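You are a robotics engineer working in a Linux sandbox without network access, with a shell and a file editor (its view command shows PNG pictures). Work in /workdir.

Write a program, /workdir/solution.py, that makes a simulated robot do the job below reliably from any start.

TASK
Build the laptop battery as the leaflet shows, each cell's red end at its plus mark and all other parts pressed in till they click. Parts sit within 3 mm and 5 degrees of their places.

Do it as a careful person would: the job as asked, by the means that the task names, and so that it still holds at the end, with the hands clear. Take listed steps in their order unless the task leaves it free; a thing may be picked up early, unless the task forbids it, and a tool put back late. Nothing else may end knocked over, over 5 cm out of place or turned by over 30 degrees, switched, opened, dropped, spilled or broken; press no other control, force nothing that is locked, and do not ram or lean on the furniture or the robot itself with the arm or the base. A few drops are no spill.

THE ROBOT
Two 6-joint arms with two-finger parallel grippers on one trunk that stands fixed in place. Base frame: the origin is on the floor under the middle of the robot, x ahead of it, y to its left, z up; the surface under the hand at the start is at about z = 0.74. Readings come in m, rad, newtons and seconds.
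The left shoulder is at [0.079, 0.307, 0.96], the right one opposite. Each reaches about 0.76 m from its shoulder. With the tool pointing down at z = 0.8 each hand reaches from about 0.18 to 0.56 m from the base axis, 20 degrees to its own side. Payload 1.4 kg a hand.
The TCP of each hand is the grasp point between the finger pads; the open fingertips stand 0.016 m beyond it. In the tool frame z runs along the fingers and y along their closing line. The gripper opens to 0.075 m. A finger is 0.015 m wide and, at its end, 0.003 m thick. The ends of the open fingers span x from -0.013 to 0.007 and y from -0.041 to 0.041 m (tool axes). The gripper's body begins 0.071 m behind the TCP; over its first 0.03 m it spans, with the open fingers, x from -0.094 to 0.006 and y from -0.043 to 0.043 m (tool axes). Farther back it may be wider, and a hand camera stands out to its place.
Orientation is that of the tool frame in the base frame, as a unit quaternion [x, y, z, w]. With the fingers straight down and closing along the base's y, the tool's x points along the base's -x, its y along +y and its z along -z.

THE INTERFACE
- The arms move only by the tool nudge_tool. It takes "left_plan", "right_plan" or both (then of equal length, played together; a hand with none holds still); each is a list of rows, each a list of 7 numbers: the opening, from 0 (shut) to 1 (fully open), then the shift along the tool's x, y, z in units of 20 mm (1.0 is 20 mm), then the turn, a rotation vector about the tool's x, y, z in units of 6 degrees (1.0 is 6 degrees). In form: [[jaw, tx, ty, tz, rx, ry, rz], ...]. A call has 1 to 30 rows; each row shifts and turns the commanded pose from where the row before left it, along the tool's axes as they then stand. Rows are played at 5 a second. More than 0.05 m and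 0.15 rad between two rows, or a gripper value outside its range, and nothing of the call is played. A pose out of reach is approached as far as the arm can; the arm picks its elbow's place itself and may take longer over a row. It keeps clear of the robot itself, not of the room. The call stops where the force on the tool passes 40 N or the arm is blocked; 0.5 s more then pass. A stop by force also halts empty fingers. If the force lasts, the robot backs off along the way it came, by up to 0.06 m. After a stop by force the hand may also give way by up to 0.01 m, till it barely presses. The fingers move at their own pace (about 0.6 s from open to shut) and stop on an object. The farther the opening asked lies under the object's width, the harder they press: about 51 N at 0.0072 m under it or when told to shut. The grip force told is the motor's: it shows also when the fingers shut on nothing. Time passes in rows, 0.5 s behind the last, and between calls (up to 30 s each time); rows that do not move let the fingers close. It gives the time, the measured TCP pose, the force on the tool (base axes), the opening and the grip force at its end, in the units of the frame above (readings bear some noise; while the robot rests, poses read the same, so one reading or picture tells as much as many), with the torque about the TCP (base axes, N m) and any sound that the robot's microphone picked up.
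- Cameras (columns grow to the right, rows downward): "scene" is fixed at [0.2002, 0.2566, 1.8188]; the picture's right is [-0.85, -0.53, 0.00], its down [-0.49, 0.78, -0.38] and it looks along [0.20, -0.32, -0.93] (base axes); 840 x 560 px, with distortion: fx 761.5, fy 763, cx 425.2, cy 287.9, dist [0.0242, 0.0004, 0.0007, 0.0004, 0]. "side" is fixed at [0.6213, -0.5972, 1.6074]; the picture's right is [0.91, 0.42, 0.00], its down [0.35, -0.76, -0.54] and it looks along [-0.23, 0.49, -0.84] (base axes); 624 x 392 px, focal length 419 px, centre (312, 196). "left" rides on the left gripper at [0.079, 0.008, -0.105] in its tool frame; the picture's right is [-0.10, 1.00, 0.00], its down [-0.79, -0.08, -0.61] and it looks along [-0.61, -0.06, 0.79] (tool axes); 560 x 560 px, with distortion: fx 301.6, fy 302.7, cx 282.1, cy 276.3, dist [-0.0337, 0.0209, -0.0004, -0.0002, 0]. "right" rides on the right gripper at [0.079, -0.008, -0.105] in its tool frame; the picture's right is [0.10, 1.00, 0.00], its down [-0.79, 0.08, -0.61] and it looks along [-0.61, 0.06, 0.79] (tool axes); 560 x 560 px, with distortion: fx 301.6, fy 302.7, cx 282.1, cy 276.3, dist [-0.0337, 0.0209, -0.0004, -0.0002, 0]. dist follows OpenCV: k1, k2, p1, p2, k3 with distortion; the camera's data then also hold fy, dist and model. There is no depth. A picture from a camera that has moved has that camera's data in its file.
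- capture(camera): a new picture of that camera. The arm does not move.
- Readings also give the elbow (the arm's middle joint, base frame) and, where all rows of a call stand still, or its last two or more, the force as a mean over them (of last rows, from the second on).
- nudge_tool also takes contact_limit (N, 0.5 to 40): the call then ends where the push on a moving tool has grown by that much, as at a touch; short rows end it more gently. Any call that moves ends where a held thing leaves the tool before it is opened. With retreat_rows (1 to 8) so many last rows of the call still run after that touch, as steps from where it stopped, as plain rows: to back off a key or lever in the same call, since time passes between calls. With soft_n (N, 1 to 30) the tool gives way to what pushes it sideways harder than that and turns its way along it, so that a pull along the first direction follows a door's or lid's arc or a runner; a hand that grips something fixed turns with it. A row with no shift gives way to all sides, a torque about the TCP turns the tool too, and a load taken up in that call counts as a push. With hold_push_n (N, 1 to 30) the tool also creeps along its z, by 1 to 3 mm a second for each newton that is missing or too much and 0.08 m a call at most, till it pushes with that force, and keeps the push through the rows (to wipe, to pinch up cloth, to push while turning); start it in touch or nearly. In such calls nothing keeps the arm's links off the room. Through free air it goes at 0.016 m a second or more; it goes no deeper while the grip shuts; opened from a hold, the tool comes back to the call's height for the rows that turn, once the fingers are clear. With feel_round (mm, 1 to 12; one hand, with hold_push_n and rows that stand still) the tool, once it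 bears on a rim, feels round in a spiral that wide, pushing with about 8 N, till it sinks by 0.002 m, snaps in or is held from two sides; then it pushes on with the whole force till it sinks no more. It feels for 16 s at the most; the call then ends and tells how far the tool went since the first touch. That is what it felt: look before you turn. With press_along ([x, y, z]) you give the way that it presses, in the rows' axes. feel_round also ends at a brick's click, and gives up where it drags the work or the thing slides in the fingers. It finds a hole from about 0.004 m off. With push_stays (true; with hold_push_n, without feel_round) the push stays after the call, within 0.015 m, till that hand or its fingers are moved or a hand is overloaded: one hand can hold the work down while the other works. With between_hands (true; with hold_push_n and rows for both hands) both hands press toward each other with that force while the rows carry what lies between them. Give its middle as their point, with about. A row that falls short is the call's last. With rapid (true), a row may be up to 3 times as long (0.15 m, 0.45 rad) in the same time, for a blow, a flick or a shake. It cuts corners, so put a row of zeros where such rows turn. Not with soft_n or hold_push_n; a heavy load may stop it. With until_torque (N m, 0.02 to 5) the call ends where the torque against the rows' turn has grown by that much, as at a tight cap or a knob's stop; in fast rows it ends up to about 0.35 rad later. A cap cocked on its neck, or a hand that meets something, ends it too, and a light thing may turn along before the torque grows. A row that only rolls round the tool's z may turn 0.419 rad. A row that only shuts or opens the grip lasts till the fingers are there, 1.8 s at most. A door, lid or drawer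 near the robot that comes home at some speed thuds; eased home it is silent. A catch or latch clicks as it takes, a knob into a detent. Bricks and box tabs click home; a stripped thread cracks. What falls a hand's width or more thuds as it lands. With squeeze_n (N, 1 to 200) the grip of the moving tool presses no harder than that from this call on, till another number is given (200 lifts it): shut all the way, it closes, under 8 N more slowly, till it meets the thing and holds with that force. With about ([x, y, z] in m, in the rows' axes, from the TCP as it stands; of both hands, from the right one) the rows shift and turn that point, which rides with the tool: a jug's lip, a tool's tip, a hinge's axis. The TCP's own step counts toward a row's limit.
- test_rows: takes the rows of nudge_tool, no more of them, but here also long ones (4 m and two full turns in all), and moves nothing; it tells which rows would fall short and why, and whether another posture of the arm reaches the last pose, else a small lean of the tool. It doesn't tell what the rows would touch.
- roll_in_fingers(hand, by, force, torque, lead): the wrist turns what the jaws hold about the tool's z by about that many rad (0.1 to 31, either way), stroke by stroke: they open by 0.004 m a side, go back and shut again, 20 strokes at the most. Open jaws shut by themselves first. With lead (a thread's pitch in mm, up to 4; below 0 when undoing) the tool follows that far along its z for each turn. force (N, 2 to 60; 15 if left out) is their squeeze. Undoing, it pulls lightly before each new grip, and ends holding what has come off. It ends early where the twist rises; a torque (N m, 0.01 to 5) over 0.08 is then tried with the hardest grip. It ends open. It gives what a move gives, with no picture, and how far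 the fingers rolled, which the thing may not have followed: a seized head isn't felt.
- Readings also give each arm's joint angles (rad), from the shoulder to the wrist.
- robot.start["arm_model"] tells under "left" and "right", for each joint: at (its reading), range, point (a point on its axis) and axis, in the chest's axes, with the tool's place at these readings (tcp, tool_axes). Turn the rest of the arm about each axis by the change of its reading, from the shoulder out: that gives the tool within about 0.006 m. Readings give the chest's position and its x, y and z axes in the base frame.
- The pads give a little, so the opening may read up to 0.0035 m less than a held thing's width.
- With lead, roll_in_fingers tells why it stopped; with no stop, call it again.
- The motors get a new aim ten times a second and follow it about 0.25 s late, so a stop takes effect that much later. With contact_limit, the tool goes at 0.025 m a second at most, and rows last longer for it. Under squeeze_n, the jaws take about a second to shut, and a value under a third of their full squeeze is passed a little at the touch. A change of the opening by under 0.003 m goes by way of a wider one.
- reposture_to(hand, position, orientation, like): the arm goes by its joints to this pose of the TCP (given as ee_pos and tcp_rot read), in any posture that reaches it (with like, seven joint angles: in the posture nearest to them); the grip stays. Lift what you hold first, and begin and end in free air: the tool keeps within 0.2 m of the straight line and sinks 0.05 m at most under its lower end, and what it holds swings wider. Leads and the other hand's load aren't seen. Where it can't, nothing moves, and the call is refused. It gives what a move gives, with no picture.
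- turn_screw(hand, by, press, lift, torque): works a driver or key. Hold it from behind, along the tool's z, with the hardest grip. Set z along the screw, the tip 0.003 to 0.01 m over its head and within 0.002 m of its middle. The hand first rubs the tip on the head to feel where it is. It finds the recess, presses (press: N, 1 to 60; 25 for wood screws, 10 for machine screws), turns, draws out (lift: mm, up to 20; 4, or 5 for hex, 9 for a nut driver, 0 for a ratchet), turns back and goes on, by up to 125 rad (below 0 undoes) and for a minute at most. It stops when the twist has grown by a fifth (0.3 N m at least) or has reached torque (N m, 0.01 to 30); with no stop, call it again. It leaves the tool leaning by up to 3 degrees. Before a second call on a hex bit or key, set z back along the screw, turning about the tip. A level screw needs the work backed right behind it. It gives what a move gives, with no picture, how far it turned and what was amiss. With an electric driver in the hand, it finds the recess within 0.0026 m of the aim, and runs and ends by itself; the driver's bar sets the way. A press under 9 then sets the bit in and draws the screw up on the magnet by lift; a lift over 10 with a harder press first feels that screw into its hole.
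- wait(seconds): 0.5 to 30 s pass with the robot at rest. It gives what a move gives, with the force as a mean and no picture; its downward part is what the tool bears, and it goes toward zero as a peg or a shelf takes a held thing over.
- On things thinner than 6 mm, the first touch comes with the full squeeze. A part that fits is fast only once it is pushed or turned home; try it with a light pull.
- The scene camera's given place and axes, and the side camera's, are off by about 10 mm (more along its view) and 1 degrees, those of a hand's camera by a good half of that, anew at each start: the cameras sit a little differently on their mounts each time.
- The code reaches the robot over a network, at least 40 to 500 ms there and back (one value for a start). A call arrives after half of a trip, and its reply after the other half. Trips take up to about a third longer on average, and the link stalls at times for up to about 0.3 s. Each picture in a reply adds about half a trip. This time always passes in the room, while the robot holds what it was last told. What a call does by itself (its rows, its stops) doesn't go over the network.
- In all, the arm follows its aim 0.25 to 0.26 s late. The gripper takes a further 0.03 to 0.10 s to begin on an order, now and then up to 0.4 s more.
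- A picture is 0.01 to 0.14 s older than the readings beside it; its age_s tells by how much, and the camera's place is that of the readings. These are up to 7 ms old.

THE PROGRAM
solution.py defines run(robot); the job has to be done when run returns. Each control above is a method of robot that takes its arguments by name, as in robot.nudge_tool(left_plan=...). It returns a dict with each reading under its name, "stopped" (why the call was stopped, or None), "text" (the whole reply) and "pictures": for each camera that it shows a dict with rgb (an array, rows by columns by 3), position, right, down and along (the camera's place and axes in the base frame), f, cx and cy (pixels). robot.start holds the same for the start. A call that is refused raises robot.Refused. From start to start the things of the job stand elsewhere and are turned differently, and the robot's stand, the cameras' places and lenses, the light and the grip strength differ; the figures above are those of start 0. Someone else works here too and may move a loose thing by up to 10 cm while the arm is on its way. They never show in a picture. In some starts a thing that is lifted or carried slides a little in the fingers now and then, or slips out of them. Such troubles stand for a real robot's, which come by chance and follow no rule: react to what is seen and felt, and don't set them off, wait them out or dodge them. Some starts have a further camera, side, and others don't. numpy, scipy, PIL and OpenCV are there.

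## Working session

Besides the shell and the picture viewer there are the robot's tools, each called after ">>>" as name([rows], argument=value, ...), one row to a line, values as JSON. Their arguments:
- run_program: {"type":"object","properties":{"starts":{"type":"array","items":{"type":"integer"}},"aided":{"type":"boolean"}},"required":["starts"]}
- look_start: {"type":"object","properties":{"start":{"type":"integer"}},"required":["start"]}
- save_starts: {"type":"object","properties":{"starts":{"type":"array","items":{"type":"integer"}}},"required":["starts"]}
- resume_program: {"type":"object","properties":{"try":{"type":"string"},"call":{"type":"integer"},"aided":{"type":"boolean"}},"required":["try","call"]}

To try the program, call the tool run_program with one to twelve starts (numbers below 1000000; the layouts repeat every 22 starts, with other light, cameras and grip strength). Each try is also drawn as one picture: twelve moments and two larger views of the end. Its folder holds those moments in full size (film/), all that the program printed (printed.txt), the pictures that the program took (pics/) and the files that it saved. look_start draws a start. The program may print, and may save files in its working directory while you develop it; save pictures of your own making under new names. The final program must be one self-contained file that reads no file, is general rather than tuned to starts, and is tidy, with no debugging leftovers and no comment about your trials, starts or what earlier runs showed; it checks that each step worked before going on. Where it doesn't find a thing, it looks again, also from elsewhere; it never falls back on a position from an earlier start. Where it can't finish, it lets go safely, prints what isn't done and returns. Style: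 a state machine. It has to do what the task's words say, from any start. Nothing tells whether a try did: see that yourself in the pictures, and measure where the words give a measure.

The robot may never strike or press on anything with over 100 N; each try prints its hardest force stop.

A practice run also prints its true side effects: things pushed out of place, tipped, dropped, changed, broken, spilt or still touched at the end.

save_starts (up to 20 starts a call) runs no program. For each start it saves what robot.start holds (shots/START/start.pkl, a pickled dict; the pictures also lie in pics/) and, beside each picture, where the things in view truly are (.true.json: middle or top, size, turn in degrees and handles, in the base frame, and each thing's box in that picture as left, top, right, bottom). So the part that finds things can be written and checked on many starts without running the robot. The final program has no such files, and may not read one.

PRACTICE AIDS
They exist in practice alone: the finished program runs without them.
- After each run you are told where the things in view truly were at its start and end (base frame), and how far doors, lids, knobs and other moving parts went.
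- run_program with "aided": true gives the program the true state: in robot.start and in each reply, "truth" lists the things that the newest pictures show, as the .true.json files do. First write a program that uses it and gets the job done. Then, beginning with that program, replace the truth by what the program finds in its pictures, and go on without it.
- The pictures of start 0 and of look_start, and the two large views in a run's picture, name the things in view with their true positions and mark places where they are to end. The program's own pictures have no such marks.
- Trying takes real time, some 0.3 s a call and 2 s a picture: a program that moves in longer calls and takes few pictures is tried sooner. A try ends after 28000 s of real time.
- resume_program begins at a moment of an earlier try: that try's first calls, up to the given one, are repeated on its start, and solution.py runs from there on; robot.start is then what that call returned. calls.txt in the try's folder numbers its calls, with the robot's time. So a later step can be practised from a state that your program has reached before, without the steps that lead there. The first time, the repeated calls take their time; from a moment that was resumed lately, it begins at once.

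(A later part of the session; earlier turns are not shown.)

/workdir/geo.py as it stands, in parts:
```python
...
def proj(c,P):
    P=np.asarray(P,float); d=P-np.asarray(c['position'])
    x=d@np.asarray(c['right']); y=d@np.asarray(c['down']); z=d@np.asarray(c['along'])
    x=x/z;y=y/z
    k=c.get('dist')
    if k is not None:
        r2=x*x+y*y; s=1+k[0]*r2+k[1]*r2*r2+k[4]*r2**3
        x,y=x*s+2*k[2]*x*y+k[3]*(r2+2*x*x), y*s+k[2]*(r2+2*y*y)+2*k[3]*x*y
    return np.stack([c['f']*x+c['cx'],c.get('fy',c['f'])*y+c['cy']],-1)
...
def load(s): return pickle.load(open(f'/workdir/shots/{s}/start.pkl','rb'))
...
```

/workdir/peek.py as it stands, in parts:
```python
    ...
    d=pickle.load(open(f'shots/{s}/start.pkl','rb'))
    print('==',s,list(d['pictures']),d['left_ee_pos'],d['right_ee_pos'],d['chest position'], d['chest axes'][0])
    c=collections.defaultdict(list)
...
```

View /workdir/v/a.png

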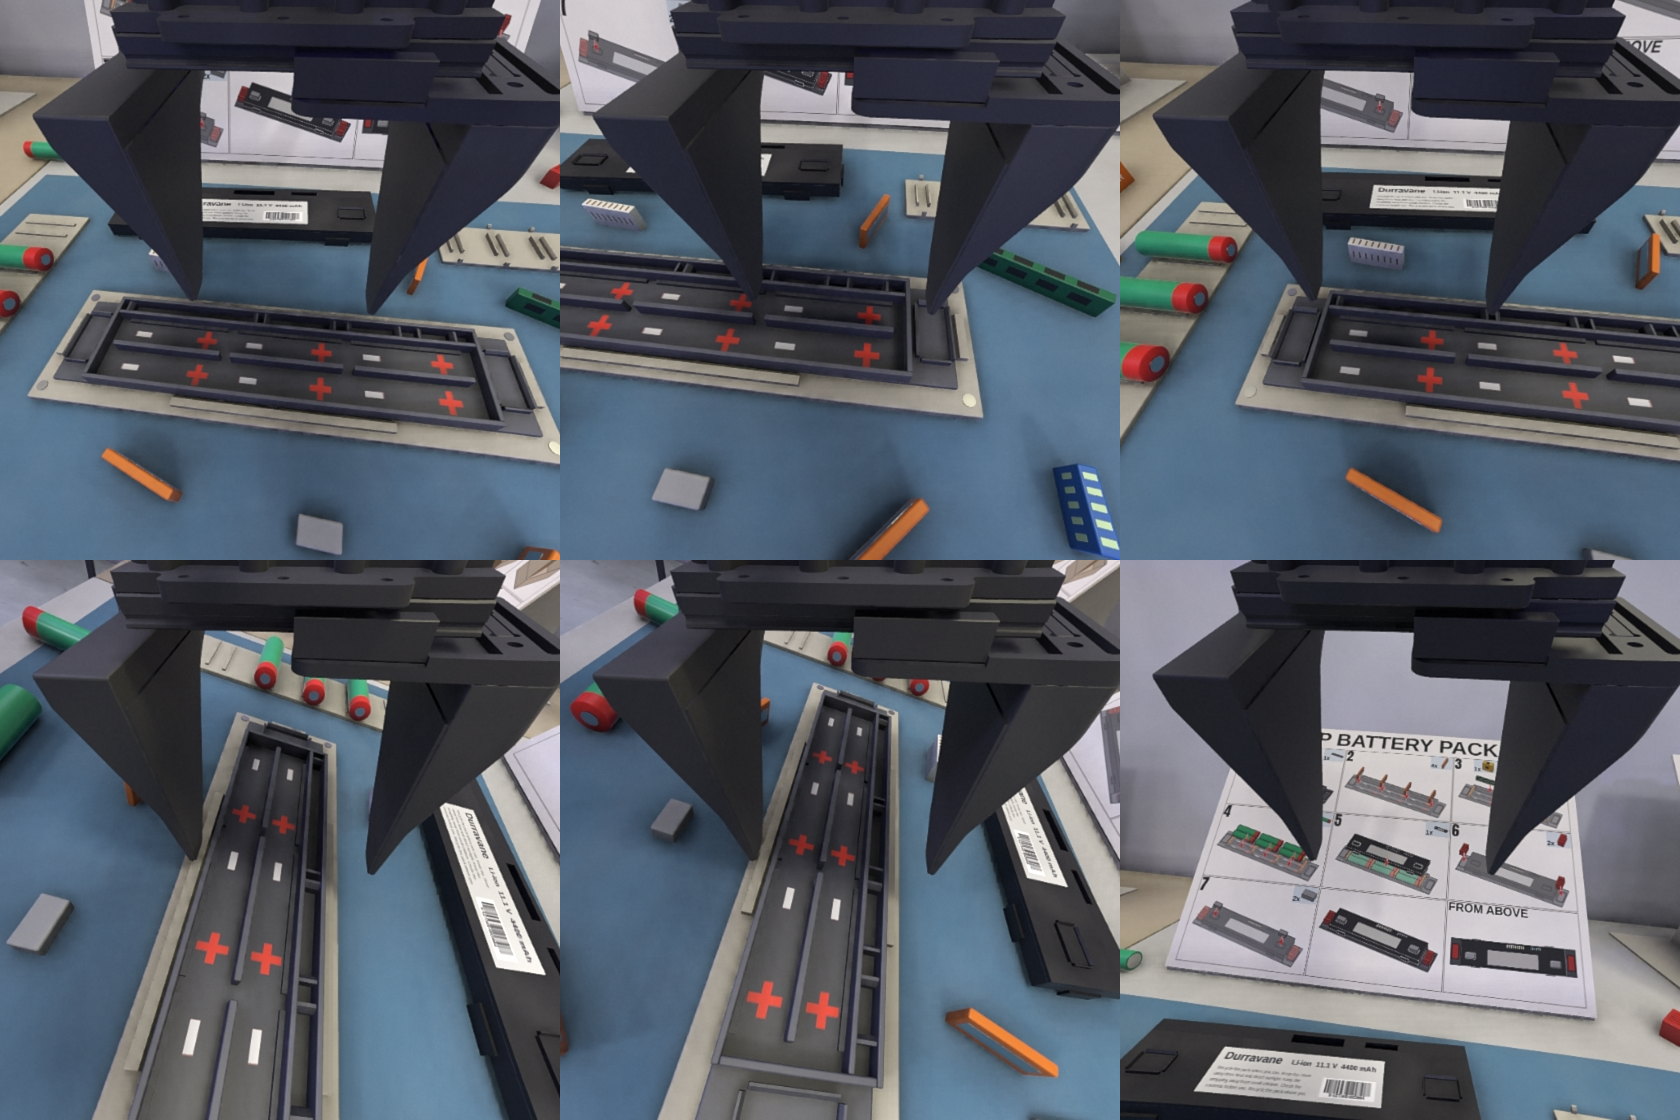

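```bash
cd /workdir; mkdir -p src; cat > src/a_base.py <<'E'
import math
import time

import cv2
import numpy as np
from scipy.optimize import least_squares
from scipy.spatial.transform import Rotation

MM = 0.001
UP = np.array([0.0, 0.0, 1.0])


# ---------------------------------------------------------------- geometry

def unit(v):
    v = np.asarray(v, float)
    return v / np.linalg.norm(v, axis=-1, keepdims=True)


def rot(vec):
    return cv2.Rodrigues(np.asarray(vec, float).reshape(3, 1))[0]


def rotvec(R):
    return Rotation.from_matrix(R).as_rotvec()


def rot_z(a):
    return rot([0.0, 0.0, a])


def pose(R=None, p=(0.0, 0.0, 0.0)):
    T = np.eye(4)
    if R is not None:
        T[:3, :3] = R
    T[:3, 3] = p
    return T


def inv(T):
    return pose(T[:3, :3].T, -T[:3, :3].T @ T[:3, 3])


def apply(T, P):
    return np.asarray(P, float) @ T[:3, :3].T + T[:3, 3]


def shifted(T, d):
    return pose(T[:3, :3], T[:3, 3] + np.asarray(d, float))


def twist(x):
    return pose(rot(x[3:]), x[:3])


def yaw_of(T):
    return math.atan2(T[1, 0], T[0, 0])


def wrap(a, period=2 * math.pi):
    return (a + period / 2) % period - period / 2


def gap(A, B):
    """Distance and angle between two poses."""
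    return np.linalg.norm(A[:3, 3] - B[:3, 3]), np.linalg.norm(rotvec(A[:3, :3].T @ B[:3, :3]))


def blend(A, B, s):
    turn = rotvec(A[:3, :3].T @ B[:3, :3])
    return pose(A[:3, :3] @ rot(s * turn), A[:3, 3] + s * (B[:3, 3] - A[:3, 3]))


class Kinematics:
    """Forward and inverse kinematics of one arm, from robot.start["arm_model"]."""

    JOINTS = [0, 1, 3, 4, 5, 6]

    def __init__(self, model, chest):
        pick = self.JOINTS
        self.at = np.array(model["at"])[pick]
        self.low, self.high = np.array(model["range"])[pick].T
        self.points = apply(chest, np.array(model["point"])[pick])
        self.axes = unit(np.array(model["axis"])[pick] @ chest[:3, :3].T)
        u, _, vt = np.linalg.svd(np.array(model["tool_axes"]).T)
        self.tool = chest @ pose(u @ vt, model["tcp"])
        P, A = self.points, self.axes
        along = np.linalg.lstsq(np.c_[A[4], -A[5]], P[5] - P[4], rcond=None)[0]
        wrist = P[5] + along[1] * A[5]
        self.wrist_in_tool = apply(inv(self.tool), wrist)
        self.base = P[0]
        out = unit(np.cross(A[1], UP))
        self.azimuth = math.atan2(out[1], out[0])
        flat = [complex((p - P[0]) @ out, p[2]) for p in (P[1], P[2], P[3], wrist)]
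        self.shoulder = flat[0]
        self.links = np.diff(flat)
        self.lean = math.asin(self.tool[:3, 2] @ A[1])
        self.heading = complex(self.tool[:3, 2] @ out, self.tool[2, 2])
        self.heading /= abs(self.heading)
        self.lean_sign = np.sign(np.cross(A[4], self.tool[:3, 2]) @ A[1])
        self.roll_sign = np.sign(A[5] @ self.tool[:3, 2])
        self.roll = math.atan2(A[1] @ self.tool[:3, 0], A[1] @ self.tool[:3, 1])

    def frames(self, q):
        """The motion of each link away from the model's posture."""
        T, out = np.eye(4), []
        for p, a, d in zip(self.points, self.axes, q - self.at):
            R = rot(a * d)
            T = T @ pose(R, p - R @ p)
            out.append(T)
        return out

    def forward(self, q):
        return self.frames(q)[-1] @ self.tool

    def jacobian(self, q):
        frames = self.frames(q)
        tip = (frames[-1] @ self.tool)[:3, 3]
        axes = np.array([F[:3, :3] @ a for F, a in zip(frames, self.axes)])
        points = np.array([apply(F, p) for F, p in zip(frames, self.points)])
        return np.c_[np.cross(axes, tip - points), axes].T

    def solve(self, T):
        """Joint angles for a stack of poses, and how much room (rad) is left to the nearest limit."""
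        R = T[..., :3, :3]
        w = R @ self.wrist_in_tool + T[..., :3, 3]
        d = w - self.base
        azimuth = np.arctan2(d[..., 1], d[..., 0])
        out = np.stack([np.cos(azimuth), np.sin(azimuth), 0 * azimuth], -1)
        side = np.stack([-np.sin(azimuth), np.cos(azimuth), 0 * azimuth], -1)
        z = R[..., 2]
        heading = (z * out).sum(-1) + 1j * z[..., 2]
        turn = heading / np.maximum(abs(heading), 1e-9) / self.heading
        reach = np.hypot(d[..., 0], d[..., 1]) + 1j * w[..., 2] - turn * self.links[2] - self.shoulder
        a, b = abs(self.links[:2])
        cosine = (abs(reach) ** 2 - a * a - b * b) / (2 * a * b)
        bend = np.arccos(np.clip(cosine, -1, 1))
        upper = np.angle(reach) + np.arctan2(b * np.sin(bend), a + b * np.cos(bend))
        first = wrap(np.angle(self.links[0]) - upper)
        second = wrap(np.angle(self.links[1]) - upper + bend)
        lean = np.arcsin(np.clip((z * side).sum(-1), -1, 1))
        roll = np.arctan2((side * R[..., 0]).sum(-1), (side * R[..., 1]).sum(-1))
        q = self.at + np.stack([self.axes[0, 2] * (azimuth - self.azimuth), first, second - first,
                                wrap(-np.angle(turn) - second), self.lean_sign * (lean - self.lean),
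                                self.roll_sign * (roll - self.roll)], -1)
        q[..., 5] = wrap(q[..., 5])
        room = np.minimum(q - self.low, self.high - q).min(-1)
        return q, np.minimum(room, np.where(cosine < 1, bend - 0.15, 0.85 - cosine))

    def inverse(self, T):
        """Joint angles for one pose, polished on the full model."""
        q, room = self.solve(T)
        if room > 0:
            now = self.forward(q)
            miss = np.r_[T[:3, 3] - now[:3, 3], rotvec(T[:3, :3] @ now[:3, :3].T)]
            q = q + np.linalg.solve(self.jacobian(q), miss)
        return q, float(room)
E
cat > t1.py <<'E'
exec(open('src/a_base.py').read())
import pickle
np.set_printoptions(precision=4,suppress=True,linewidth=160)
log=pickle.load(open('runs/004_start0/log.pkl','rb'))
st=log[0]
chest=pose(np.array(st['chest axes']).T,st['chest position'])
for h in ('left','right'):
  K=Kinematics(st['arm_model'][h],chest)
  print(K.wrist_in_tool,abs(K.links),np.angle(K.links),K.shoulder,K.at)
  rng=np.random.default_rng(0)
  for i in range(5):
    q=K.at+rng.normal(size=6)*0.3
    print(K.solve(K.forward(q))[0]-q, K.solve(K.forward(q))[1], np.abs(K.inverse(K.forward(q))[0]-q).max())
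for r in log:
    if 'right_ee_pos' in r:
        q=np.array(r['right_joint angles'])[K.JOINTS]; T=pose(Rotation.from_quat(r['right_tcp_rot']).as_matrix(),r['right_ee_pos'])
        print(q,(K.forward(q)[:3,3]-T[:3,3])*1000,K.inverse(T)[0]-q)
print(log[-2]['text'][:300])
for r in log:
    if 'right_ee_pos' in r: print(r['text'][:r['text'].find('clock')][:300], '|', r['text'][r['text'].find('chest axes')+70:])
print(log[2]['pictures']['right']['position'],log[2]['pictures']['right']['right'])
E
python3 t1.py
```

```text
[-0.044   0.     -0.1663] [0.264  0.2522 0.0741] [ 1.4534 -0.1001 -1.5735] (0.019958153807784453+0.96j) [-0.3447  0.1171  1.794   1.2336  1.58   -0.3428]
[-0. -0. -0.  0. -0. -0.] 0.2707846109327894 5.850862849765548e-10
[-0. -0. -0.  0. -0. -0.] 0.6818837194424374 8.04791566721974e-10
[-0. -0. -0.  0. -0. -0.] 0.5219400739807492 6.907834304570315e-10
[-0.      0.     -0.0001  0.      0.     -0.    ] -0.10769126721774147 5.383354602517265e-05
[-0. -0. -0.  0. -0. -0.] 0.5787823471777591 4.5360404321570513e-10
[-0.044  -0.     -0.1663] [0.264  0.2523 0.074 ] [ 1.5118 -0.0933 -1.5632] (0.020041124060983663+0.96j) [0.1524 0.0593 1.8452 1.2294 1.5628 0.1524]
[-0.0002  0.      0.      0.      0.     -0.0002] 0.274997180492194 1.7116144057638394e-08
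[-0.0001  0.     -0.      0.     -0.     -0.0001] 0.686094315401395 1.7301050814211294e-08
[-0.0002  0.     -0.      0.     -0.0001 -0.0001] 0.5261488553341227 1.8046548921901717e-08
[-0.0002  0.      0.      0.      0.0001 -0.0001] -0.10346237903776068 0.00015931451603978797
[-0.0001  0.     -0.      0.     -0.0001 -0.0001] 0.582987890953214 1.7327843382375363e-08
[0.152 0.059 1.845 1.229 1.562 0.152] [0.2347 0.0219 0.1991] [0.0011 0.0005 0.0004 0.0005 0.0018 0.0007]
[0.435 0.618 1.393 1.124 1.562 0.433] [-0.1721 -0.001  -0.5065] [ 0.0001  0.0008 -0.0034  0.0031  0.0006 -0.0003]
[0.428 0.963 1.025 1.138 1.562 0.428] [-0.5453  0.302  -0.0252] [-0.0011  0.0027 -0.0051  0.0031  0.0002  0.0005]
[0.269 0.906 1.267 0.988 1.564 0.271] [-0.141   0.0687 -0.0802] [-0.0005  0.0018 -0.0034  0.0029 -0.001  -0.001 ]
[0.267 0.906 1.267 0.988 1.566 0.271] [ 0.1913 -0.749  -0.1056] [ 0.0013  0.0019 -0.0036  0.0035 -0.0011  0.0008]
[0.267 0.906 1.269 0.988 1.566 0.271] [-0.4432 -0.9223 -0.4828] [ 0.0013  0.0019 -0.0056  0.0035 -0.0011  0.0008]
[0.543 1.197 0.653 1.276 1.56  0.539] [-0.6671  0.3741 -0.355 ] [-0.0014  0.0024 -0.0062  0.0033 -0.0005 -0.0018]
[0.501 1.356 0.354 1.518 1.513 0.499] [-0.452  -0.0793 -0.0672] [ 0.0003  0.012  -0.0251  0.0124  0.0019 -0.0006]
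[0.351 1.138 0.913 1.232 1.52  0.349] [-0.3103 -0.1012 -0.0692] [ 0.0001  0.0022 -0.0045  0.0027  0.001   0.0022]
[ 0.658  0.808  1.552  0.555  1.759 -0.925] [ 0.1517 -0.5984 -0.1424] [ 0.0016  0.0009 -0.0021  0.0016  0.0013  0.0018]
[ 0.553  0.693  1.759  0.438  1.737 -1.033] [ 0.4296 -0.1398  0.4884] [ 0.0005  0.0012 -0.0005  0.0013 -0.0009  0.0002]
[0.422 0.606 1.676 0.578 1.702 0.394] [-0.5811 -0.5611 -0.1543] [ 0.0002  0.0007 -0.0016 -0.0012 -0.0015 -0.001 ]
[0.436 0.595 1.401 0.466 1.854 0.34 ] [ 0.2796 -0.8547 -0.0745] [ 0.0017  0.0001 -0.0004  0.0002  0.0001  0.0007]
clock: 24.4
left_ee_pos: [0.299, 0.4031, 0.957]
left_tcp_rot: [-0.001, 1.0, 0.004, -0.003]
left_force: [-0.1, -0.2, 0.2]
left_moment: [-0.02, 0.0, 0.02]
left_opening: 0.0749
left_gripper_force: 0.0
left_joint angles: [-0.344, 0.117, 0.0, 1.794, 1.234, 1.58, -0.342]
left_elbow: [0.108, 0.3169, 1.2219
 | 
 | 
 | 
 | 
 | 
 | 
 | 
 | 
 | 
 | 
 | 
 | 
 | 
[ 0.3176 -0.1307  0.99  ] [-0.1017  0.9947  0.0095]
```

```bash
cd /workdir; cat > dev.py <<'E'
exec(open('/workdir/src/a_base.py').read())
import pickle
np.set_printoptions(precision=4,suppress=True,linewidth=160)
DOWN=np.diag([-1.,1,-1])
def tool(p,yaw=0,pitch=0,lean=0):
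    return pose(rot_z(np.radians(yaw))@rot([0,np.radians(-pitch),0])@rot([np.radians(lean),0,0])@DOWN,p)
class DArm:
    def __init__(s,robot,h,log):
        st=robot.start; s.robot=robot; s.h=h; s.log=log
        s.K=Kinematics(st['arm_model'][h],pose(np.array(st['chest axes']).T,st['chest position']))
        s.read(st); s.cmd=s.T.copy(); s.jaw=1.
    def read(s,r):
        s.r=r; h=s.h
        s.T=pose(Rotation.from_quat(r[h+'_tcp_rot']).as_matrix(),r[h+'_ee_pos']); s.q=np.array(r[h+'_joint angles'])[s.K.JOINTS]; s.F=np.array(r[h+'_force']); s.open=r[h+'_opening']
    def play(s,poses,jaw=None,**o):
        if jaw is not None: s.jaw=jaw
        for i in range(0,len(poses),30):
            rows=[]
            for T in poses[i:i+30]:
                D=inv(s.cmd)@T; rows.append([float(x) for x in (s.jaw,*(D[:3,3]/0.02),*(rotvec(D[:3,:3])/np.radians(6)))]); s.cmd=T
            r=s.robot.nudge_tool(**{s.h+'_plan':rows},**o); s.read(r)
            s.log.append(dict(kind='move',h=s.h,cmd=s.cmd.copy(),r=r))
            if r['stopped']: print('STOP',r['stopped']); break
        return r
    def goto(s,T,jaw=None,step=0.03,**o):
        q1,room=s.K.inverse(T)
        if room<0.02: print('unreachable',T[:3,3],q1,room); return None
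        q0=s.K.inverse(s.cmd)[0]; d,a=gap(s.cmd,T); n=int(max(1,np.ceil(max(d/step,a/0.11,np.abs(q1-q0).max()/0.1))))
        return s.play([s.K.forward(q0+(q1-q0)*(i+1)/n) for i in range(n)],jaw,**o)
    def line(s,T,jaw=None,step=0.01,**o):
        d,a=gap(s.cmd,T); n=int(max(1,np.ceil(max(d/step,a/0.1))))
        return s.play([blend(s.cmd,T,(i+1)/n) for i in range(n)],jaw,**o)
    def cap(s,tag=''):
        r=s.robot.capture(camera=s.h); s.log.append(dict(kind='pic',h=s.h,tag=tag,pic=r['pictures'][s.h],cmd=s.cmd.copy(),r=s.r,truth=r.get('truth'))); return r['pictures'][s.h]
E
cat > solution.py <<'E'
exec(open('/workdir/dev.py').read())
def run(robot):
    log=[dict(kind='start',r=robot.start)]
    A=DArm(robot,'right',log)
    A.goto(tool([0.42,-0.12,0.86]))
    for y in (-0.22,-0.17,-0.11,-0.05,0.0):
        for x,z,yaw,pitch in ((0.48,0.80,0,0),(0.45,0.80,60,0),(0.44,0.80,100,-15),(0.44,0.80,-60,0),(0.40,0.79,0,15),(0.52,0.81,0,15)):
            if A.goto(tool([x,y,z],yaw,pitch)): A.cap('tray')
    A.goto(tool([0.45,-0.13,0.81],20,0)); q0=A.K.inverse(A.cmd)[0]
    seq=list(range(0,9))+list(range(7,-9,-1))+list(range(-7,9))
    for k in seq:
        A.play([A.K.forward(q0+k*0.004*np.array([1,-1,1,-1,1,1]))]); A.cap('sweep')
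    A.goto(tool([0.40,-0.25,0.90]))
    L=DArm(robot,'left',log)
    L.goto(tool([0.40,0.1,0.88],-20))
    for y in (0.03,-0.03):
        for x,z,yaw,pitch in ((0.43,0.80,-90,10),(0.40,0.80,-30,15),(0.44,0.80,-130,0),(0.46,0.81,-60,20)):
            if L.goto(tool([x,y,z],yaw,pitch)): L.cap('tray')
    pickle.dump(log,open('log.pkl','wb'))
E
```

```text
(no output)
```

>>> run_program(starts=[0])

```text
start 0: the program ran to its end; ended at 146 s after 154 calls; force stops 0; side effects: none; picture: runs/005_start0/film.png
truly, at the start (base frame, m): green cell middle [0.304, 0.064, 0.749], turned 171.0 degrees; green cell middle [0.314, -0.044, 0.749], turned -85.0 degrees; green cell middle [0.434, 0.125, 0.753], turned -90.0 degrees; green cell middle [0.476, 0.125, 0.753], turned -90.0 degrees; green cell middle [0.518, 0.125, 0.753], turned -90.0 degrees; green cell middle [0.683, 0.191, 0.749], turned 89.0 degrees; orange contact plate middle [0.373, -0.202, 0.749], turned 42.0 degrees; orange contact plate middle [0.392, -0.037, 0.749], turned 162.0 degrees; orange contact plate middle [0.542, -0.192, 0.749], turned 68.0 degrees; orange contact plate middle [0.317, -0.175, 0.749], turned 106.0 degrees; green protection board middle [0.506, -0.289, 0.748], turned 63.0 degrees; white connector block middle [0.528, -0.008, 0.749], turned -97.0 degrees; blue charge gauge middle [0.392, -0.277, 0.748], turned -4.0 degrees; yellow heat sensor middle [0.507, 0.188, 0.748], turned -55.0 degrees; black battery lid middle [0.594, -0.05, 0.749], turned -87.0 degrees; red locking tab middle [0.287, -0.219, 0.748], turned 129.0 degrees
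truly, at the end (base frame, m): green cell middle [0.304, 0.064, 0.749], turned 171.0 degrees; green cell middle [0.314, -0.044, 0.749], turned -85.0 degrees; green cell middle [0.434, 0.125, 0.753], turned -90.0 degrees; green cell middle [0.476, 0.125, 0.753], turned -90.0 degrees; green cell middle [0.518, 0.125, 0.753], turned -90.0 degrees; green cell middle [0.683, 0.191, 0.749], turned 89.0 degrees; orange contact plate middle [0.373, -0.202, 0.749], turned 42.0 degrees; orange contact plate middle [0.392, -0.037, 0.749], turned 162.0 degrees; orange contact plate middle [0.542, -0.192, 0.749], turned 68.0 degrees; orange contact plate middle [0.317, -0.175, 0.749], turned 106.0 degrees; green protection board middle [0.506, -0.289, 0.748], turned 63.0 degrees; white connector block middle [0.528, -0.008, 0.749], turned -97.0 degrees; blue charge gauge middle [0.392, -0.277, 0.748], turned -4.0 degrees; yellow heat sensor middle [0.507, 0.188, 0.748], turned -55.0 degrees; black battery lid middle [0.594, -0.05, 0.749], turned -87.0 degrees; red locking tab middle [0.287, -0.219, 0.748], turned 129.0 degrees
unreachable [0.48 0.   0.8 ] [0.5743 1.4215 0.2401 1.48   1.5708 0.5738] -0.32843255379842684
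unreachable [0.45 0.   0.8 ] [ 0.6875  1.4159  0.2401  1.4857  1.5708 -0.3601] -0.1748504921800359
unreachable [0.44 0.   0.8 ] [ 0.8112  1.4522  0.2401  1.6072  1.7805 -0.9179] -0.22334321124290624
unreachable [0.52 0.   0.81] [0.5787 1.3893 0.2401 1.2915 1.7128 0.5626] -0.1895870041193285
```

```bash
cd /workdir; cat > t2.py <<'E'
exec(open('dev.py').read())
log=pickle.load(open('runs/005_start0/log.pkl','rb'))
pics=[e for e in log if e['kind']=='pic' and e['tag']=='tray']
print(len(pics))
ims=[]
for i,e in enumerate(pics):
    im=cv2.resize(e['pic']['rgb'][::-1,::-1],(260,260),interpolation=cv2.INTER_AREA); cv2.putText(im,str(i),(5,25),0,0.8,(255,255,0),2); ims.append(im)
while len(ims)%7: ims.append(ims[0]*0)
cv2.imwrite('v/a.png',np.vstack([np.hstack(ims[i:i+7]) for i in range(0,len(ims),7)])[...,::-1])
st=log[0]['r']; K=Kinematics(st['arm_model']['right'],pose(np.array(st['chest axes']).T,st['chest position']))
sw=[e for e in log if e['kind']=='pic' and e['tag']=='sweep']
q0=K.inverse(sw[0]['cmd'])[0]
for e in sw:
    r=e['r']; T=pose(Rotation.from_quat(r['right_tcp_rot']).as_matrix(),r['right_ee_pos'])
    print(np.round((K.inverse(e['cmd'])[0]-q0)[0]*1000).astype(int),np.round((K.inverse(T)[0]-q0)*1000).astype(int),np.round((np.array(r['right_joint angles'])[K.JOINTS]-q0)*1000).astype(int),r['right_force'],r['right_moment'])
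E
python3 t2.py
```

```text
34
0 [  2 -15  15 -12   5   6] [  1 -13  15 -12   3   7] [-1.6, -0.9, -0.8] [0.0, -0.02, -0.01]
4 [  5 -12  12 -13   5   7] [  4 -12   9 -10   5   7] [0.1, -0.2, 0.7] [-0.01, -0.01, -0.01]
8 [  5 -12   9 -14   6   7] [  4 -12   9 -15   5   7] [1.3, 2.1, -0.4] [0.01, -0.01, 0.01]
12 [  9 -11  10 -14   6   8] [  8 -12  11 -14   5   9] [1.2, 0.2, 0.3] [0.01, 0.0, 0.04]
16 [ 13 -11  15 -15   9  10] [ 13 -12  16 -15  10  10] [-0.4, 1.1, 0.8] [0.02, 0.02, 0.02]
20 [ 17 -14  20 -22  12  12] [ 16 -13  18 -21  12  12] [2.5, 0.2, 0.2] [-0.02, 0.03, 0.04]
24 [ 19 -12  17 -19  12  14] [ 18 -13  18 -19  12  16] [1.8, 0.6, 0.7] [-0.04, 0.02, 0.02]
28 [ 24 -14  26 -27  21  26] [ 23 -17  30 -29  21  26] [4.2, 2.2, -1.0] [-0.01, 0.07, -0.01]
32 [ 28 -17  34 -30  22  27] [ 27 -17  34 -29  21  28] [1.9, -0.3, -0.8] [0.01, 0.0, -0.02]
28 [ 27 -17  33 -30  22  27] [ 27 -17  34 -29  21  28] [0.2, 0.2, -0.9] [0.04, 0.0, -0.02]
24 [ 23 -14  26 -20  21  26] [ 22 -15  28 -22  19  26] [-2.7, -1.5, -0.5] [-0.02, -0.01, 0.01]
20 [ 23 -15  24 -21  20  26] [ 22 -17  27 -24  21  26] [0.3, 0.1, -0.4] [-0.01, 0.03, 0.01]
16 [ 21 -15  25 -21  20  25] [ 22 -17  27 -24  21  26] [0.1, 0.2, -0.3] [0.02, 0.03, 0.01]
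12 [ 16 -13  19 -14  15  21] [ 16 -15  23 -17  16  23] [-2.0, -0.4, -0.4] [-0.01, 0.01, 0.0]
8 [ 12 -17  20 -16  14  12] [ 11 -15  20 -17  12  10] [-0.3, -0.6, -0.1] [-0.01, -0.02, -0.04]
4 [ 10 -15   7  -6  12  11] [  9 -15   8  -7  10  12] [0.1, -0.3, 0.0] [-0.03, 0.05, -0.01]
0 [  4 -13   6  -7   1   7] [  2 -15   8  -7   2   7] [-0.9, 0.2, 0.0] [-0.06, 0.01, -0.02]
-4 [  4 -14   7  -7   3   7] [  2 -15   8  -7   2   7] [-0.2, -0.2, 1.0] [-0.01, 0.02, -0.01]
-8 [ 0 -6  1  3  2  7] [-1 -8  4  0  2  7] [-1.4, -1.8, -0.1] [0.02, -0.02, 0.01]
-12 [-7 -1 -4  2 -7 -8] [-8 -1 -5  2 -7 -7] [0.7, 0.4, -0.1] [-0.01, 0.0, -0.04]
-16 [-11   6 -11  12  -8  -7] [-12   6 -12  12  -7  -7] [-3.9, -2.3, -0.1] [-0.01, -0.04, -0.02]
-20 [-16   8 -18  14 -17 -11] [-17   6 -15  11 -18 -11] [-1.5, -0.6, 0.6] [0.01, 0.0, -0.02]
-24 [-17  13 -20  18 -17 -18] [-19  13 -20  19 -16 -18] [-2.4, -0.4, 0.5] [-0.06, -0.02, -0.01]
-28 [-22  18 -24  26 -25 -21] [-24  16 -22  25 -25 -21] [-2.7, -1.3, -0.3] [-0.02, 0.01, 0.0]
-32 [-26  17 -24  26 -24 -25] [-27  16 -22  25 -25 -25] [-3.7, -1.0, 0.3] [0.0, -0.04, -0.03]
-28 [-25  17 -25  27 -24 -24] [-26  16 -24  26 -25 -23] [-2.8, -1.6, -0.1] [0.0, -0.02, -0.01]
-24 [-25  18 -24  20 -23 -24] [-26  16 -20  18 -23 -23] [2.7, 1.2, -0.1] [-0.05, 0.01, 0.01]
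-20 [-21  20 -23  21 -24 -22] [-22  16 -19  18 -23 -21] [1.0, -0.5, 0.3] [-0.03, 0.0, -0.02]
-16 [-16  17 -19  16 -17 -19] [-19  16 -19  16 -19 -19] [1.1, 0.6, -0.8] [0.0, 0.03, 0.01]
-12 [-16  17 -19  18 -18 -20] [-17  18 -19  18 -19 -19] [0.5, -0.4, 1.1] [0.0, -0.04, 0.03]
-8 [-13  19 -22  13 -19 -18] [-13  16 -19  11 -18 -18] [1.0, 0.3, -0.1] [0.05, 0.05, 0.02]
-4 [-11  17 -19  13 -19 -16] [-12  16 -19  12 -18 -16] [-0.2, 0.2, 0.6] [0.01, -0.02, 0.03]
0 [-6 18 -8  3 -7 -4] [-6 16 -6  2 -9 -5] [-1.0, -0.2, -0.4] [-0.03, 0.02, 0.04]
4 [-2 18 -9  4 -7  0] [-3 16 -6  2 -9  0] [2.3, 1.1, -0.6] [-0.01, 0.03, 0.02]
8 [ 5 10  4 -4  0  4] [ 4 11  4 -3  0  3] [3.0, 0.1, -0.5] [0.01, 0.05, -0.01]
12 [ 7 11  1 -2  0  6] [ 6  9  4 -3  0  7] [1.9, 1.2, 0.1] [0.03, 0.03, 0.01]
16 [ 14  -1  19 -16   8  12] [ 13  -1  18 -15   7  10] [-0.5, -0.9, -0.6] [0.0, 0.03, 0.06]
20 [ 15   0  16 -14   8  13] [ 15  -1  18 -15   7  12] [0.3, 0.9, 0.1] [-0.02, 0.01, 0.03]
24 [ 20  -5  21 -22  14  15] [ 20  -6  23 -24  14  14] [-0.5, 0.2, -0.2] [0.04, 0.01, 0.02]
28 [ 26  -7  21 -22  23  26] [ 25  -8  23 -24  22  26] [2.2, 1.1, -0.7] [0.01, 0.0, 0.03]
32 [ 27 -18  32 -31  23  26] [ 27 -19  34 -33  22  26] [2.6, 0.9, -0.1] [0.02, 0.02, 0.01]
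```

View /workdir/v/a.png

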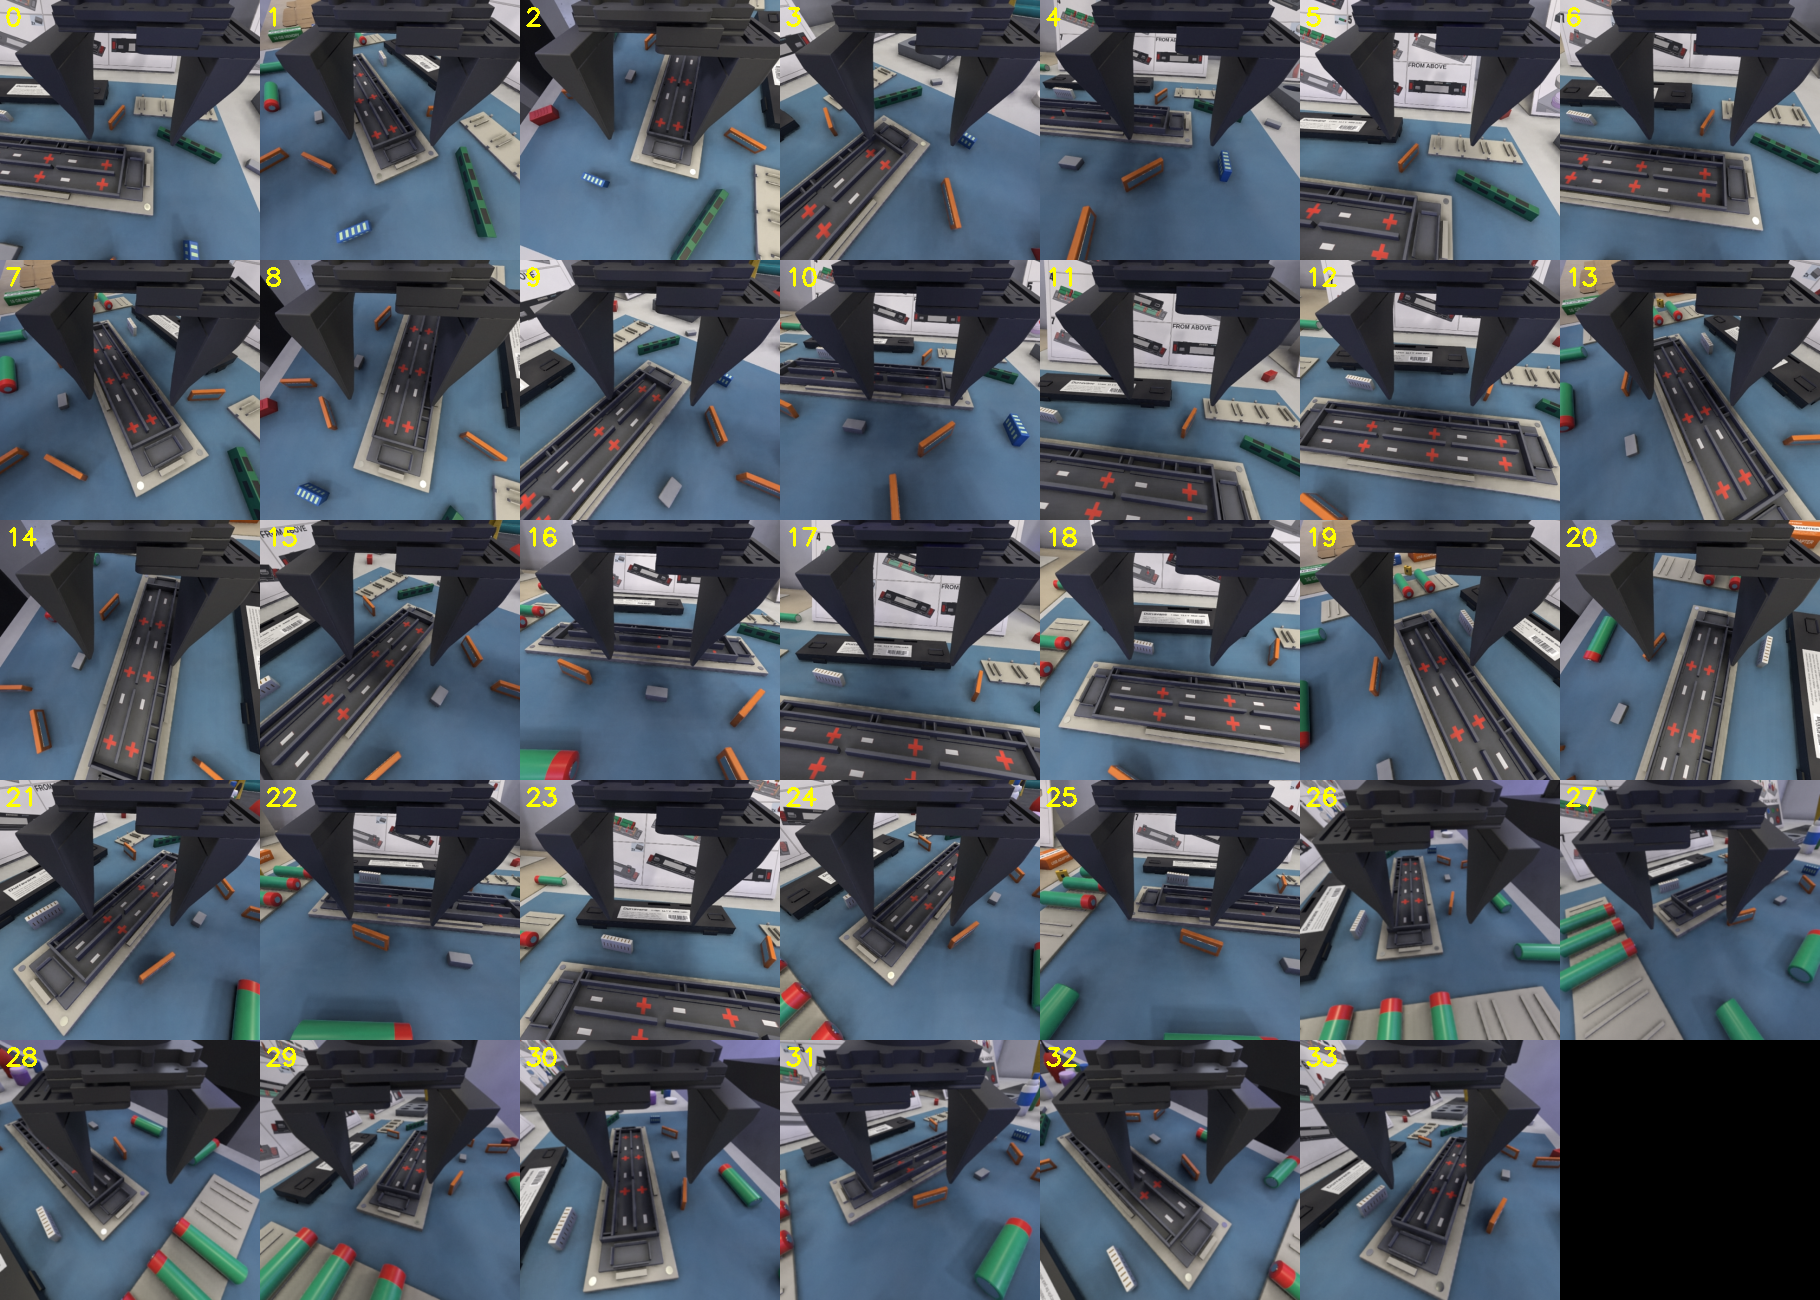

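```bash
cd /workdir; cat > src/b_cam.py <<'E'


# ---------------------------------------------------------------- cameras

class View:
    """One picture with its lens and the camera's pose T (columns: right, down, along)."""

    def __init__(self, picture):
        self.rgb = np.ascontiguousarray(picture["rgb"])
        self.height, self.width = self.rgb.shape[:2]
        u, _, vt = np.linalg.svd(np.array([picture[k] for k in ("right", "down", "along")], float).T)
        self.told = pose(u @ vt, picture["position"])
        self.T = self.told.copy()
        self.focal = np.array([picture["f"], picture.get("fy", picture["f"])], float)
        self.centre = np.array([picture["cx"], picture["cy"]], float)
        self.dist = np.array(picture.get("dist", np.zeros(5)), float)

    def _distort(self, xy):
        k1, k2, p1, p2, k3 = self.dist
        x, y = xy[..., 0], xy[..., 1]
        r2 = np.minimum(x * x + y * y, 4.0)
        s = 1 + r2 * (k1 + r2 * (k2 + r2 * k3))
        return np.stack([x * s + 2 * p1 * x * y + p2 * (r2 + 2 * x * x),
                         y * s + 2 * p2 * x * y + p1 * (r2 + 2 * y * y)], -1)

    def pixels(self, C):
        """Pixels of points given in the camera's own frame."""
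        return self._distort(C[..., :2] / np.maximum(C[..., 2:], 1e-3)) * self.focal + self.centre

    def project(self, P):
        return self.pixels(apply(inv(self.T), P))

    def sights(self, uv):
        """Lines of sight (z = 1) of pixels, in the camera's own frame."""
        goal = (np.asarray(uv, float) - self.centre) / self.focal
        xy = goal.copy()
        for _ in range(6):
            xy += goal - self._distort(xy)
        return np.concatenate([xy, np.ones(xy.shape[:-1] + (1,))], -1)

    def on_plane(self, uv, z):
        rays = self.sights(uv) @ self.T[:3, :3].T
        return self.T[:3, 3] + rays * ((z - self.T[2, 3]) / np.minimum(rays[..., 2], -1e-3))[..., None]

    def inside(self, uv, margin=0):
        return ((uv >= margin) & (uv <= (self.width - 1 - margin, self.height - 1 - margin))).all(-1)
E
sed -i 's#^exec(open(.*a_base.py.*#for _f in ("a_base","b_cam"): exec(open("/workdir/src/%s.py"%_f).read())#' dev.py
cat > t3.py <<'E'
exec(open('dev.py').read())
log=pickle.load(open('runs/005_start0/log.pkl','rb'))
pics=[e for e in log if e['kind']=='pic' and e['tag']=='tray']
use=[0,1,2,6,7,8,9,11,12,13,14,15,17,18,19,20,21,23,26,30,32,33]
def marks(v):
    im=v.rgb.astype(np.float32); R,G,B=im[...,0],im[...,1],im[...,2]
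    out=[]
    for kind,f,th in (('+',R-(G+B)/2,45),('-',im.min(2),135)):
        n,lab,st,cen=cv2.connectedComponentsWithStats((f>th).astype(np.uint8))
        for i in range(1,n):
            x,y,w,h,a=st[i]
            if a<12 or a>2500 or x<3 or y<3 or x+w>556 or y+h>556: continue
            m=cv2.dilate((lab==i).astype(np.uint8),np.ones((3,3)))>0
            ring=(cv2.dilate(m.astype(np.uint8),np.ones((5,5)))>0)&~m
            if np.percentile(im[ring].max(1),90)>125: continue
            bg=np.median(f[ring]); fg=np.percentile(f[lab==i],75)
            ys,xs=np.nonzero(m); wt=np.clip((f[m]-bg)/(fg-bg),0,1)
            out.append((kind,np.c_[xs,ys].astype(float),wt))
    return out
def cent(v,m,z=0):
    P=v.on_plane(m[1],z); d=apply(inv(v.T),P)[:,2]; w=m[2]*d**3
    ar=w.sum()/v.focal.prod()/abs(v.T[2,3]-z)
    return (P*w[:,None]).sum(0)/w.sum(),ar
# tray frame: base axes, origin tray centre on the marks' plane
def model(p):
    pitch,plus,minus,row=p
    return {'+':np.array([[s*row,k*pitch-plus,0] for k in(-1,0,1) for s in(-1,1)]),'-':np.array([[s*row,k*pitch+minus,0] for k in(-1,0,1) for s in(-1,1)])}
C=np.array([0.44,-0.10,0.747]); p0=[0.0715,0.021,0.021,0.0105]; M=model(p0)
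views=[];obs=[]
for i in use:
    v=View(pics[i]['pic']); v.T=shifted(v.T,-C); ms=marks(v)
    cs=[cent(v,m)[0] for m in ms]
    best=None
    pl=[j for j,m in enumerate(ms) if m[0]=='+']
    for j in pl:
      for Q in M['+']:
        if np.linalg.norm(Q-cs[j])>0.032: continue
        for a in np.radians(np.arange(-8,9,2)):
          for sc in (0.85,0.92,1,1.08,1.15):
            s=0;prs=[]
            for k,m in enumerate(ms):
                P=Q+sc*rot_z(a)@(cs[k]-cs[j]); d=np.linalg.norm(M[m[0]]-P,axis=1)
                if d.min()<0.008: s+=1-(d.min()/0.008)**2; prs.append((k,d.argmin()))
            s-=np.linalg.norm(Q-cs[j])*10
            if best is None or s>best[0]: best=(s,prs)
    views.append(v); obs.append([(ms[k],n) for k,n in best[1]])
for it in range(4):
    data=[]
    for v,o in zip(views,obs):
        cc=[cent(v,m) for m,n in o]
        ok=[True]*len(o) if it==0 else [abs(c[1]/AR[m[0]]-1)<0.15 for c,(m,n) in zip(cc,o)]
        data.append([(m[0],n,v.project(c[0])) for c,(m,n),k in zip(cc,o,ok) if k])
    def res(x):
        M=model([0.0715,x[0],x[0],x[1]]); r=[]
        for j,(v,d) in enumerate(zip(views,data)):
            T=v.T@twist(x[2+6*j:8+6*j]); r.append((v.pixels(apply(inv(T),np.array([M[k][n] for k,n,_ in d])))-np.array([u for _,_,u in d])).ravel()); r.append(x[2+6*j:8+6*j]*[10,10,10,2,2,2])
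        return np.concatenate(r)
    s=least_squares(res,np.r_[p0[1],p0[3],np.zeros(6*len(views))],loss='soft_l1',f_scale=0.5,x_scale=0.01)
    for j,v in enumerate(views): v.T=v.T@twist(s.x[2+6*j:8+6*j])
    p0=[0.0715,s.x[0],s.x[0],s.x[1]]
    AR={k:np.median([cent(v,m)[1] for v,o in zip(views,obs) for m,n in o if m[0]==k]) for k in '+-'}
    print(p0,np.sqrt(np.mean(s.fun**2)),{k:a*1e6 for k,a in AR.items()})
for i,v,d in zip(use,views,data):
    print(i,len(d),(v.told[:3,3]-v.T[:3,3])*1000,np.degrees(rotvec(v.T[:3,:3]@v.told[:3,:3].T)).round(1))
pickle.dump({i:v.T for i,v,d in zip(use,views,data) if len(d)>=5},open('poses0.pkl','wb'))
E
python3 t3.py
```

```text
[0.0715, np.float64(0.02074197516391902), np.float64(0.02074197516391902), np.float64(0.01106740992239939)] 0.2614660634425199 {'+': np.float64(68.93193496131283), '-': np.float64(33.56516896404602)}
[0.0715, np.float64(0.020738373683082498), np.float64(0.020738373683082498), np.float64(0.011072125724702495)] 0.12751151631588048 {'+': np.float64(69.08490584551376), '-': np.float64(33.56358736265963)}
[0.0715, np.float64(0.020738366007586988), np.float64(0.020738366007586988), np.float64(0.01107217630835552)] 0.1275490907825377 {'+': np.float64(69.0856285724361), '-': np.float64(33.56363491856653)}
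[0.0715, np.float64(0.02073836581782251), np.float64(0.02073836581782251), np.float64(0.011072177231675846)] 0.1275501542827922 {'+': np.float64(69.08564086988167), '-': np.float64(33.56363562487172)}
0 7 [ 452.6808 -100.1588  759.5566] [ 0.3 -0.1  1. ]
1 6 [453.7747 -99.2488 760.1021] [0.5 0.2 0.7]
2 7 [450.9795 -97.5855 758.0956] [-0.2  1.3  0.7]
6 10 [452.7501 -97.9243 760.1924] [ 0.  -0.4  0.9]
7 6 [453.1127 -98.8794 759.9217] [0.2 0.2 0.8]
8 8 [451.7348 -97.3037 759.9535] [-0.   0.7  0.8]
9 8 [454.1698 -99.3391 760.909 ] [-0.6  0.2  1.1]
11 4 [446.5498 -99.6691 758.2743] [-0.1  1.9  1.1]
12 12 [451.8691 -98.242  760.6384] [-0.1 -0.5  0.9]
13 11 [452.7385 -98.7896 760.6506] [0.1 0.2 0.8]
14 10 [451.8624 -96.6551 761.0477] [0.2 0.4 0.6]
15 9 [454.4674 -99.406  761.5819] [-0.9  0.1  1.2]
17 7 [451.435  -99.5613 760.1523] [-0.5 -0.3  1.1]
18 10 [451.5588 -98.159  761.2949] [-0.4 -0.4  0.9]
19 8 [451.3978 -98.6121 760.9672] [-0.   0.5  0.8]
20 9 [450.7286 -96.2553 760.9732] [0.3 0.5 0.7]
21 8 [454.9398 -99.0104 763.6853] [-1.2 -0.2  1.2]
23 6 [450.7975 -99.7878 760.7928] [-0.8 -0.2  1.1]
26 1 [ 445.5672 -102.8094  752.5166] [ 0.3  0.5 -1.6]
30 3 [ 446.885  -103.911   753.1317] [ 0.5  0.4 -1.3]
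32 4 [443.4031 -99.8097 757.4986] [ 0.3  2.2 -1.8]
33 2 [ 447.2059 -105.7979  753.5715] [ 0.5  0.3 -2.1]
```

```bash
cd /workdir; cat > t4.py <<'E'
exec(open('dev.py').read())
log=pickle.load(open('runs/005_start0/log.pkl','rb'))
pics=[e for e in log if e['kind']=='pic' and e['tag']=='tray']
P=pickle.load(open('poses0.pkl','rb'))
def V(i):
    v=View(pics[i]['pic']); v.T=P[i].copy(); v.T[:3,3]*=71/71.5; return v
def ortho(v,z,x0,x1,y0,y1,res=0.14,grid=True):
    xs=np.arange(x1,x0,-res); ys=np.arange(y1,y0,-res); X,Y=np.meshgrid(xs,ys,indexing='ij')
    uv=v.project(np.stack([X,Y,X*0+z],-1)*MM).astype(np.float32)
    im=cv2.remap(v.rgb,uv[...,0],uv[...,1],cv2.INTER_CUBIC); im=(255*(im/255.)**0.6).astype(np.uint8)
    if grid:
        for x in range(int(np.ceil(x0/10))*10,int(x1),10): r=int((x1-x)/res); cv2.line(im,(0,r),(12,r),(255,255,0)); cv2.putText(im,str(x),(14,r+4),0,0.4,(255,255,0))
        for y in range(int(np.ceil(y0/10))*10,int(y1),10): r=int((y1-y)/res); cv2.line(im,(r,0),(r,12),(255,255,0)); cv2.putText(im,str(y),(r-10,24),0,0.4,(255,255,0))
    return im
if __name__=='__main__':
    a=ortho(V(12),0,-50,60,-160,160,0.18); b=np.hstack([ortho(V(20),0,-50,60,0,160,0.18),ortho(V(8),0,-50,60,-160,0,0.18)])[:,:a.shape[1]]
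    cv2.imwrite('v/a.png',np.vstack([a,b])[...,::-1])
E
python3 t4.py
```

```text
(no output)
```

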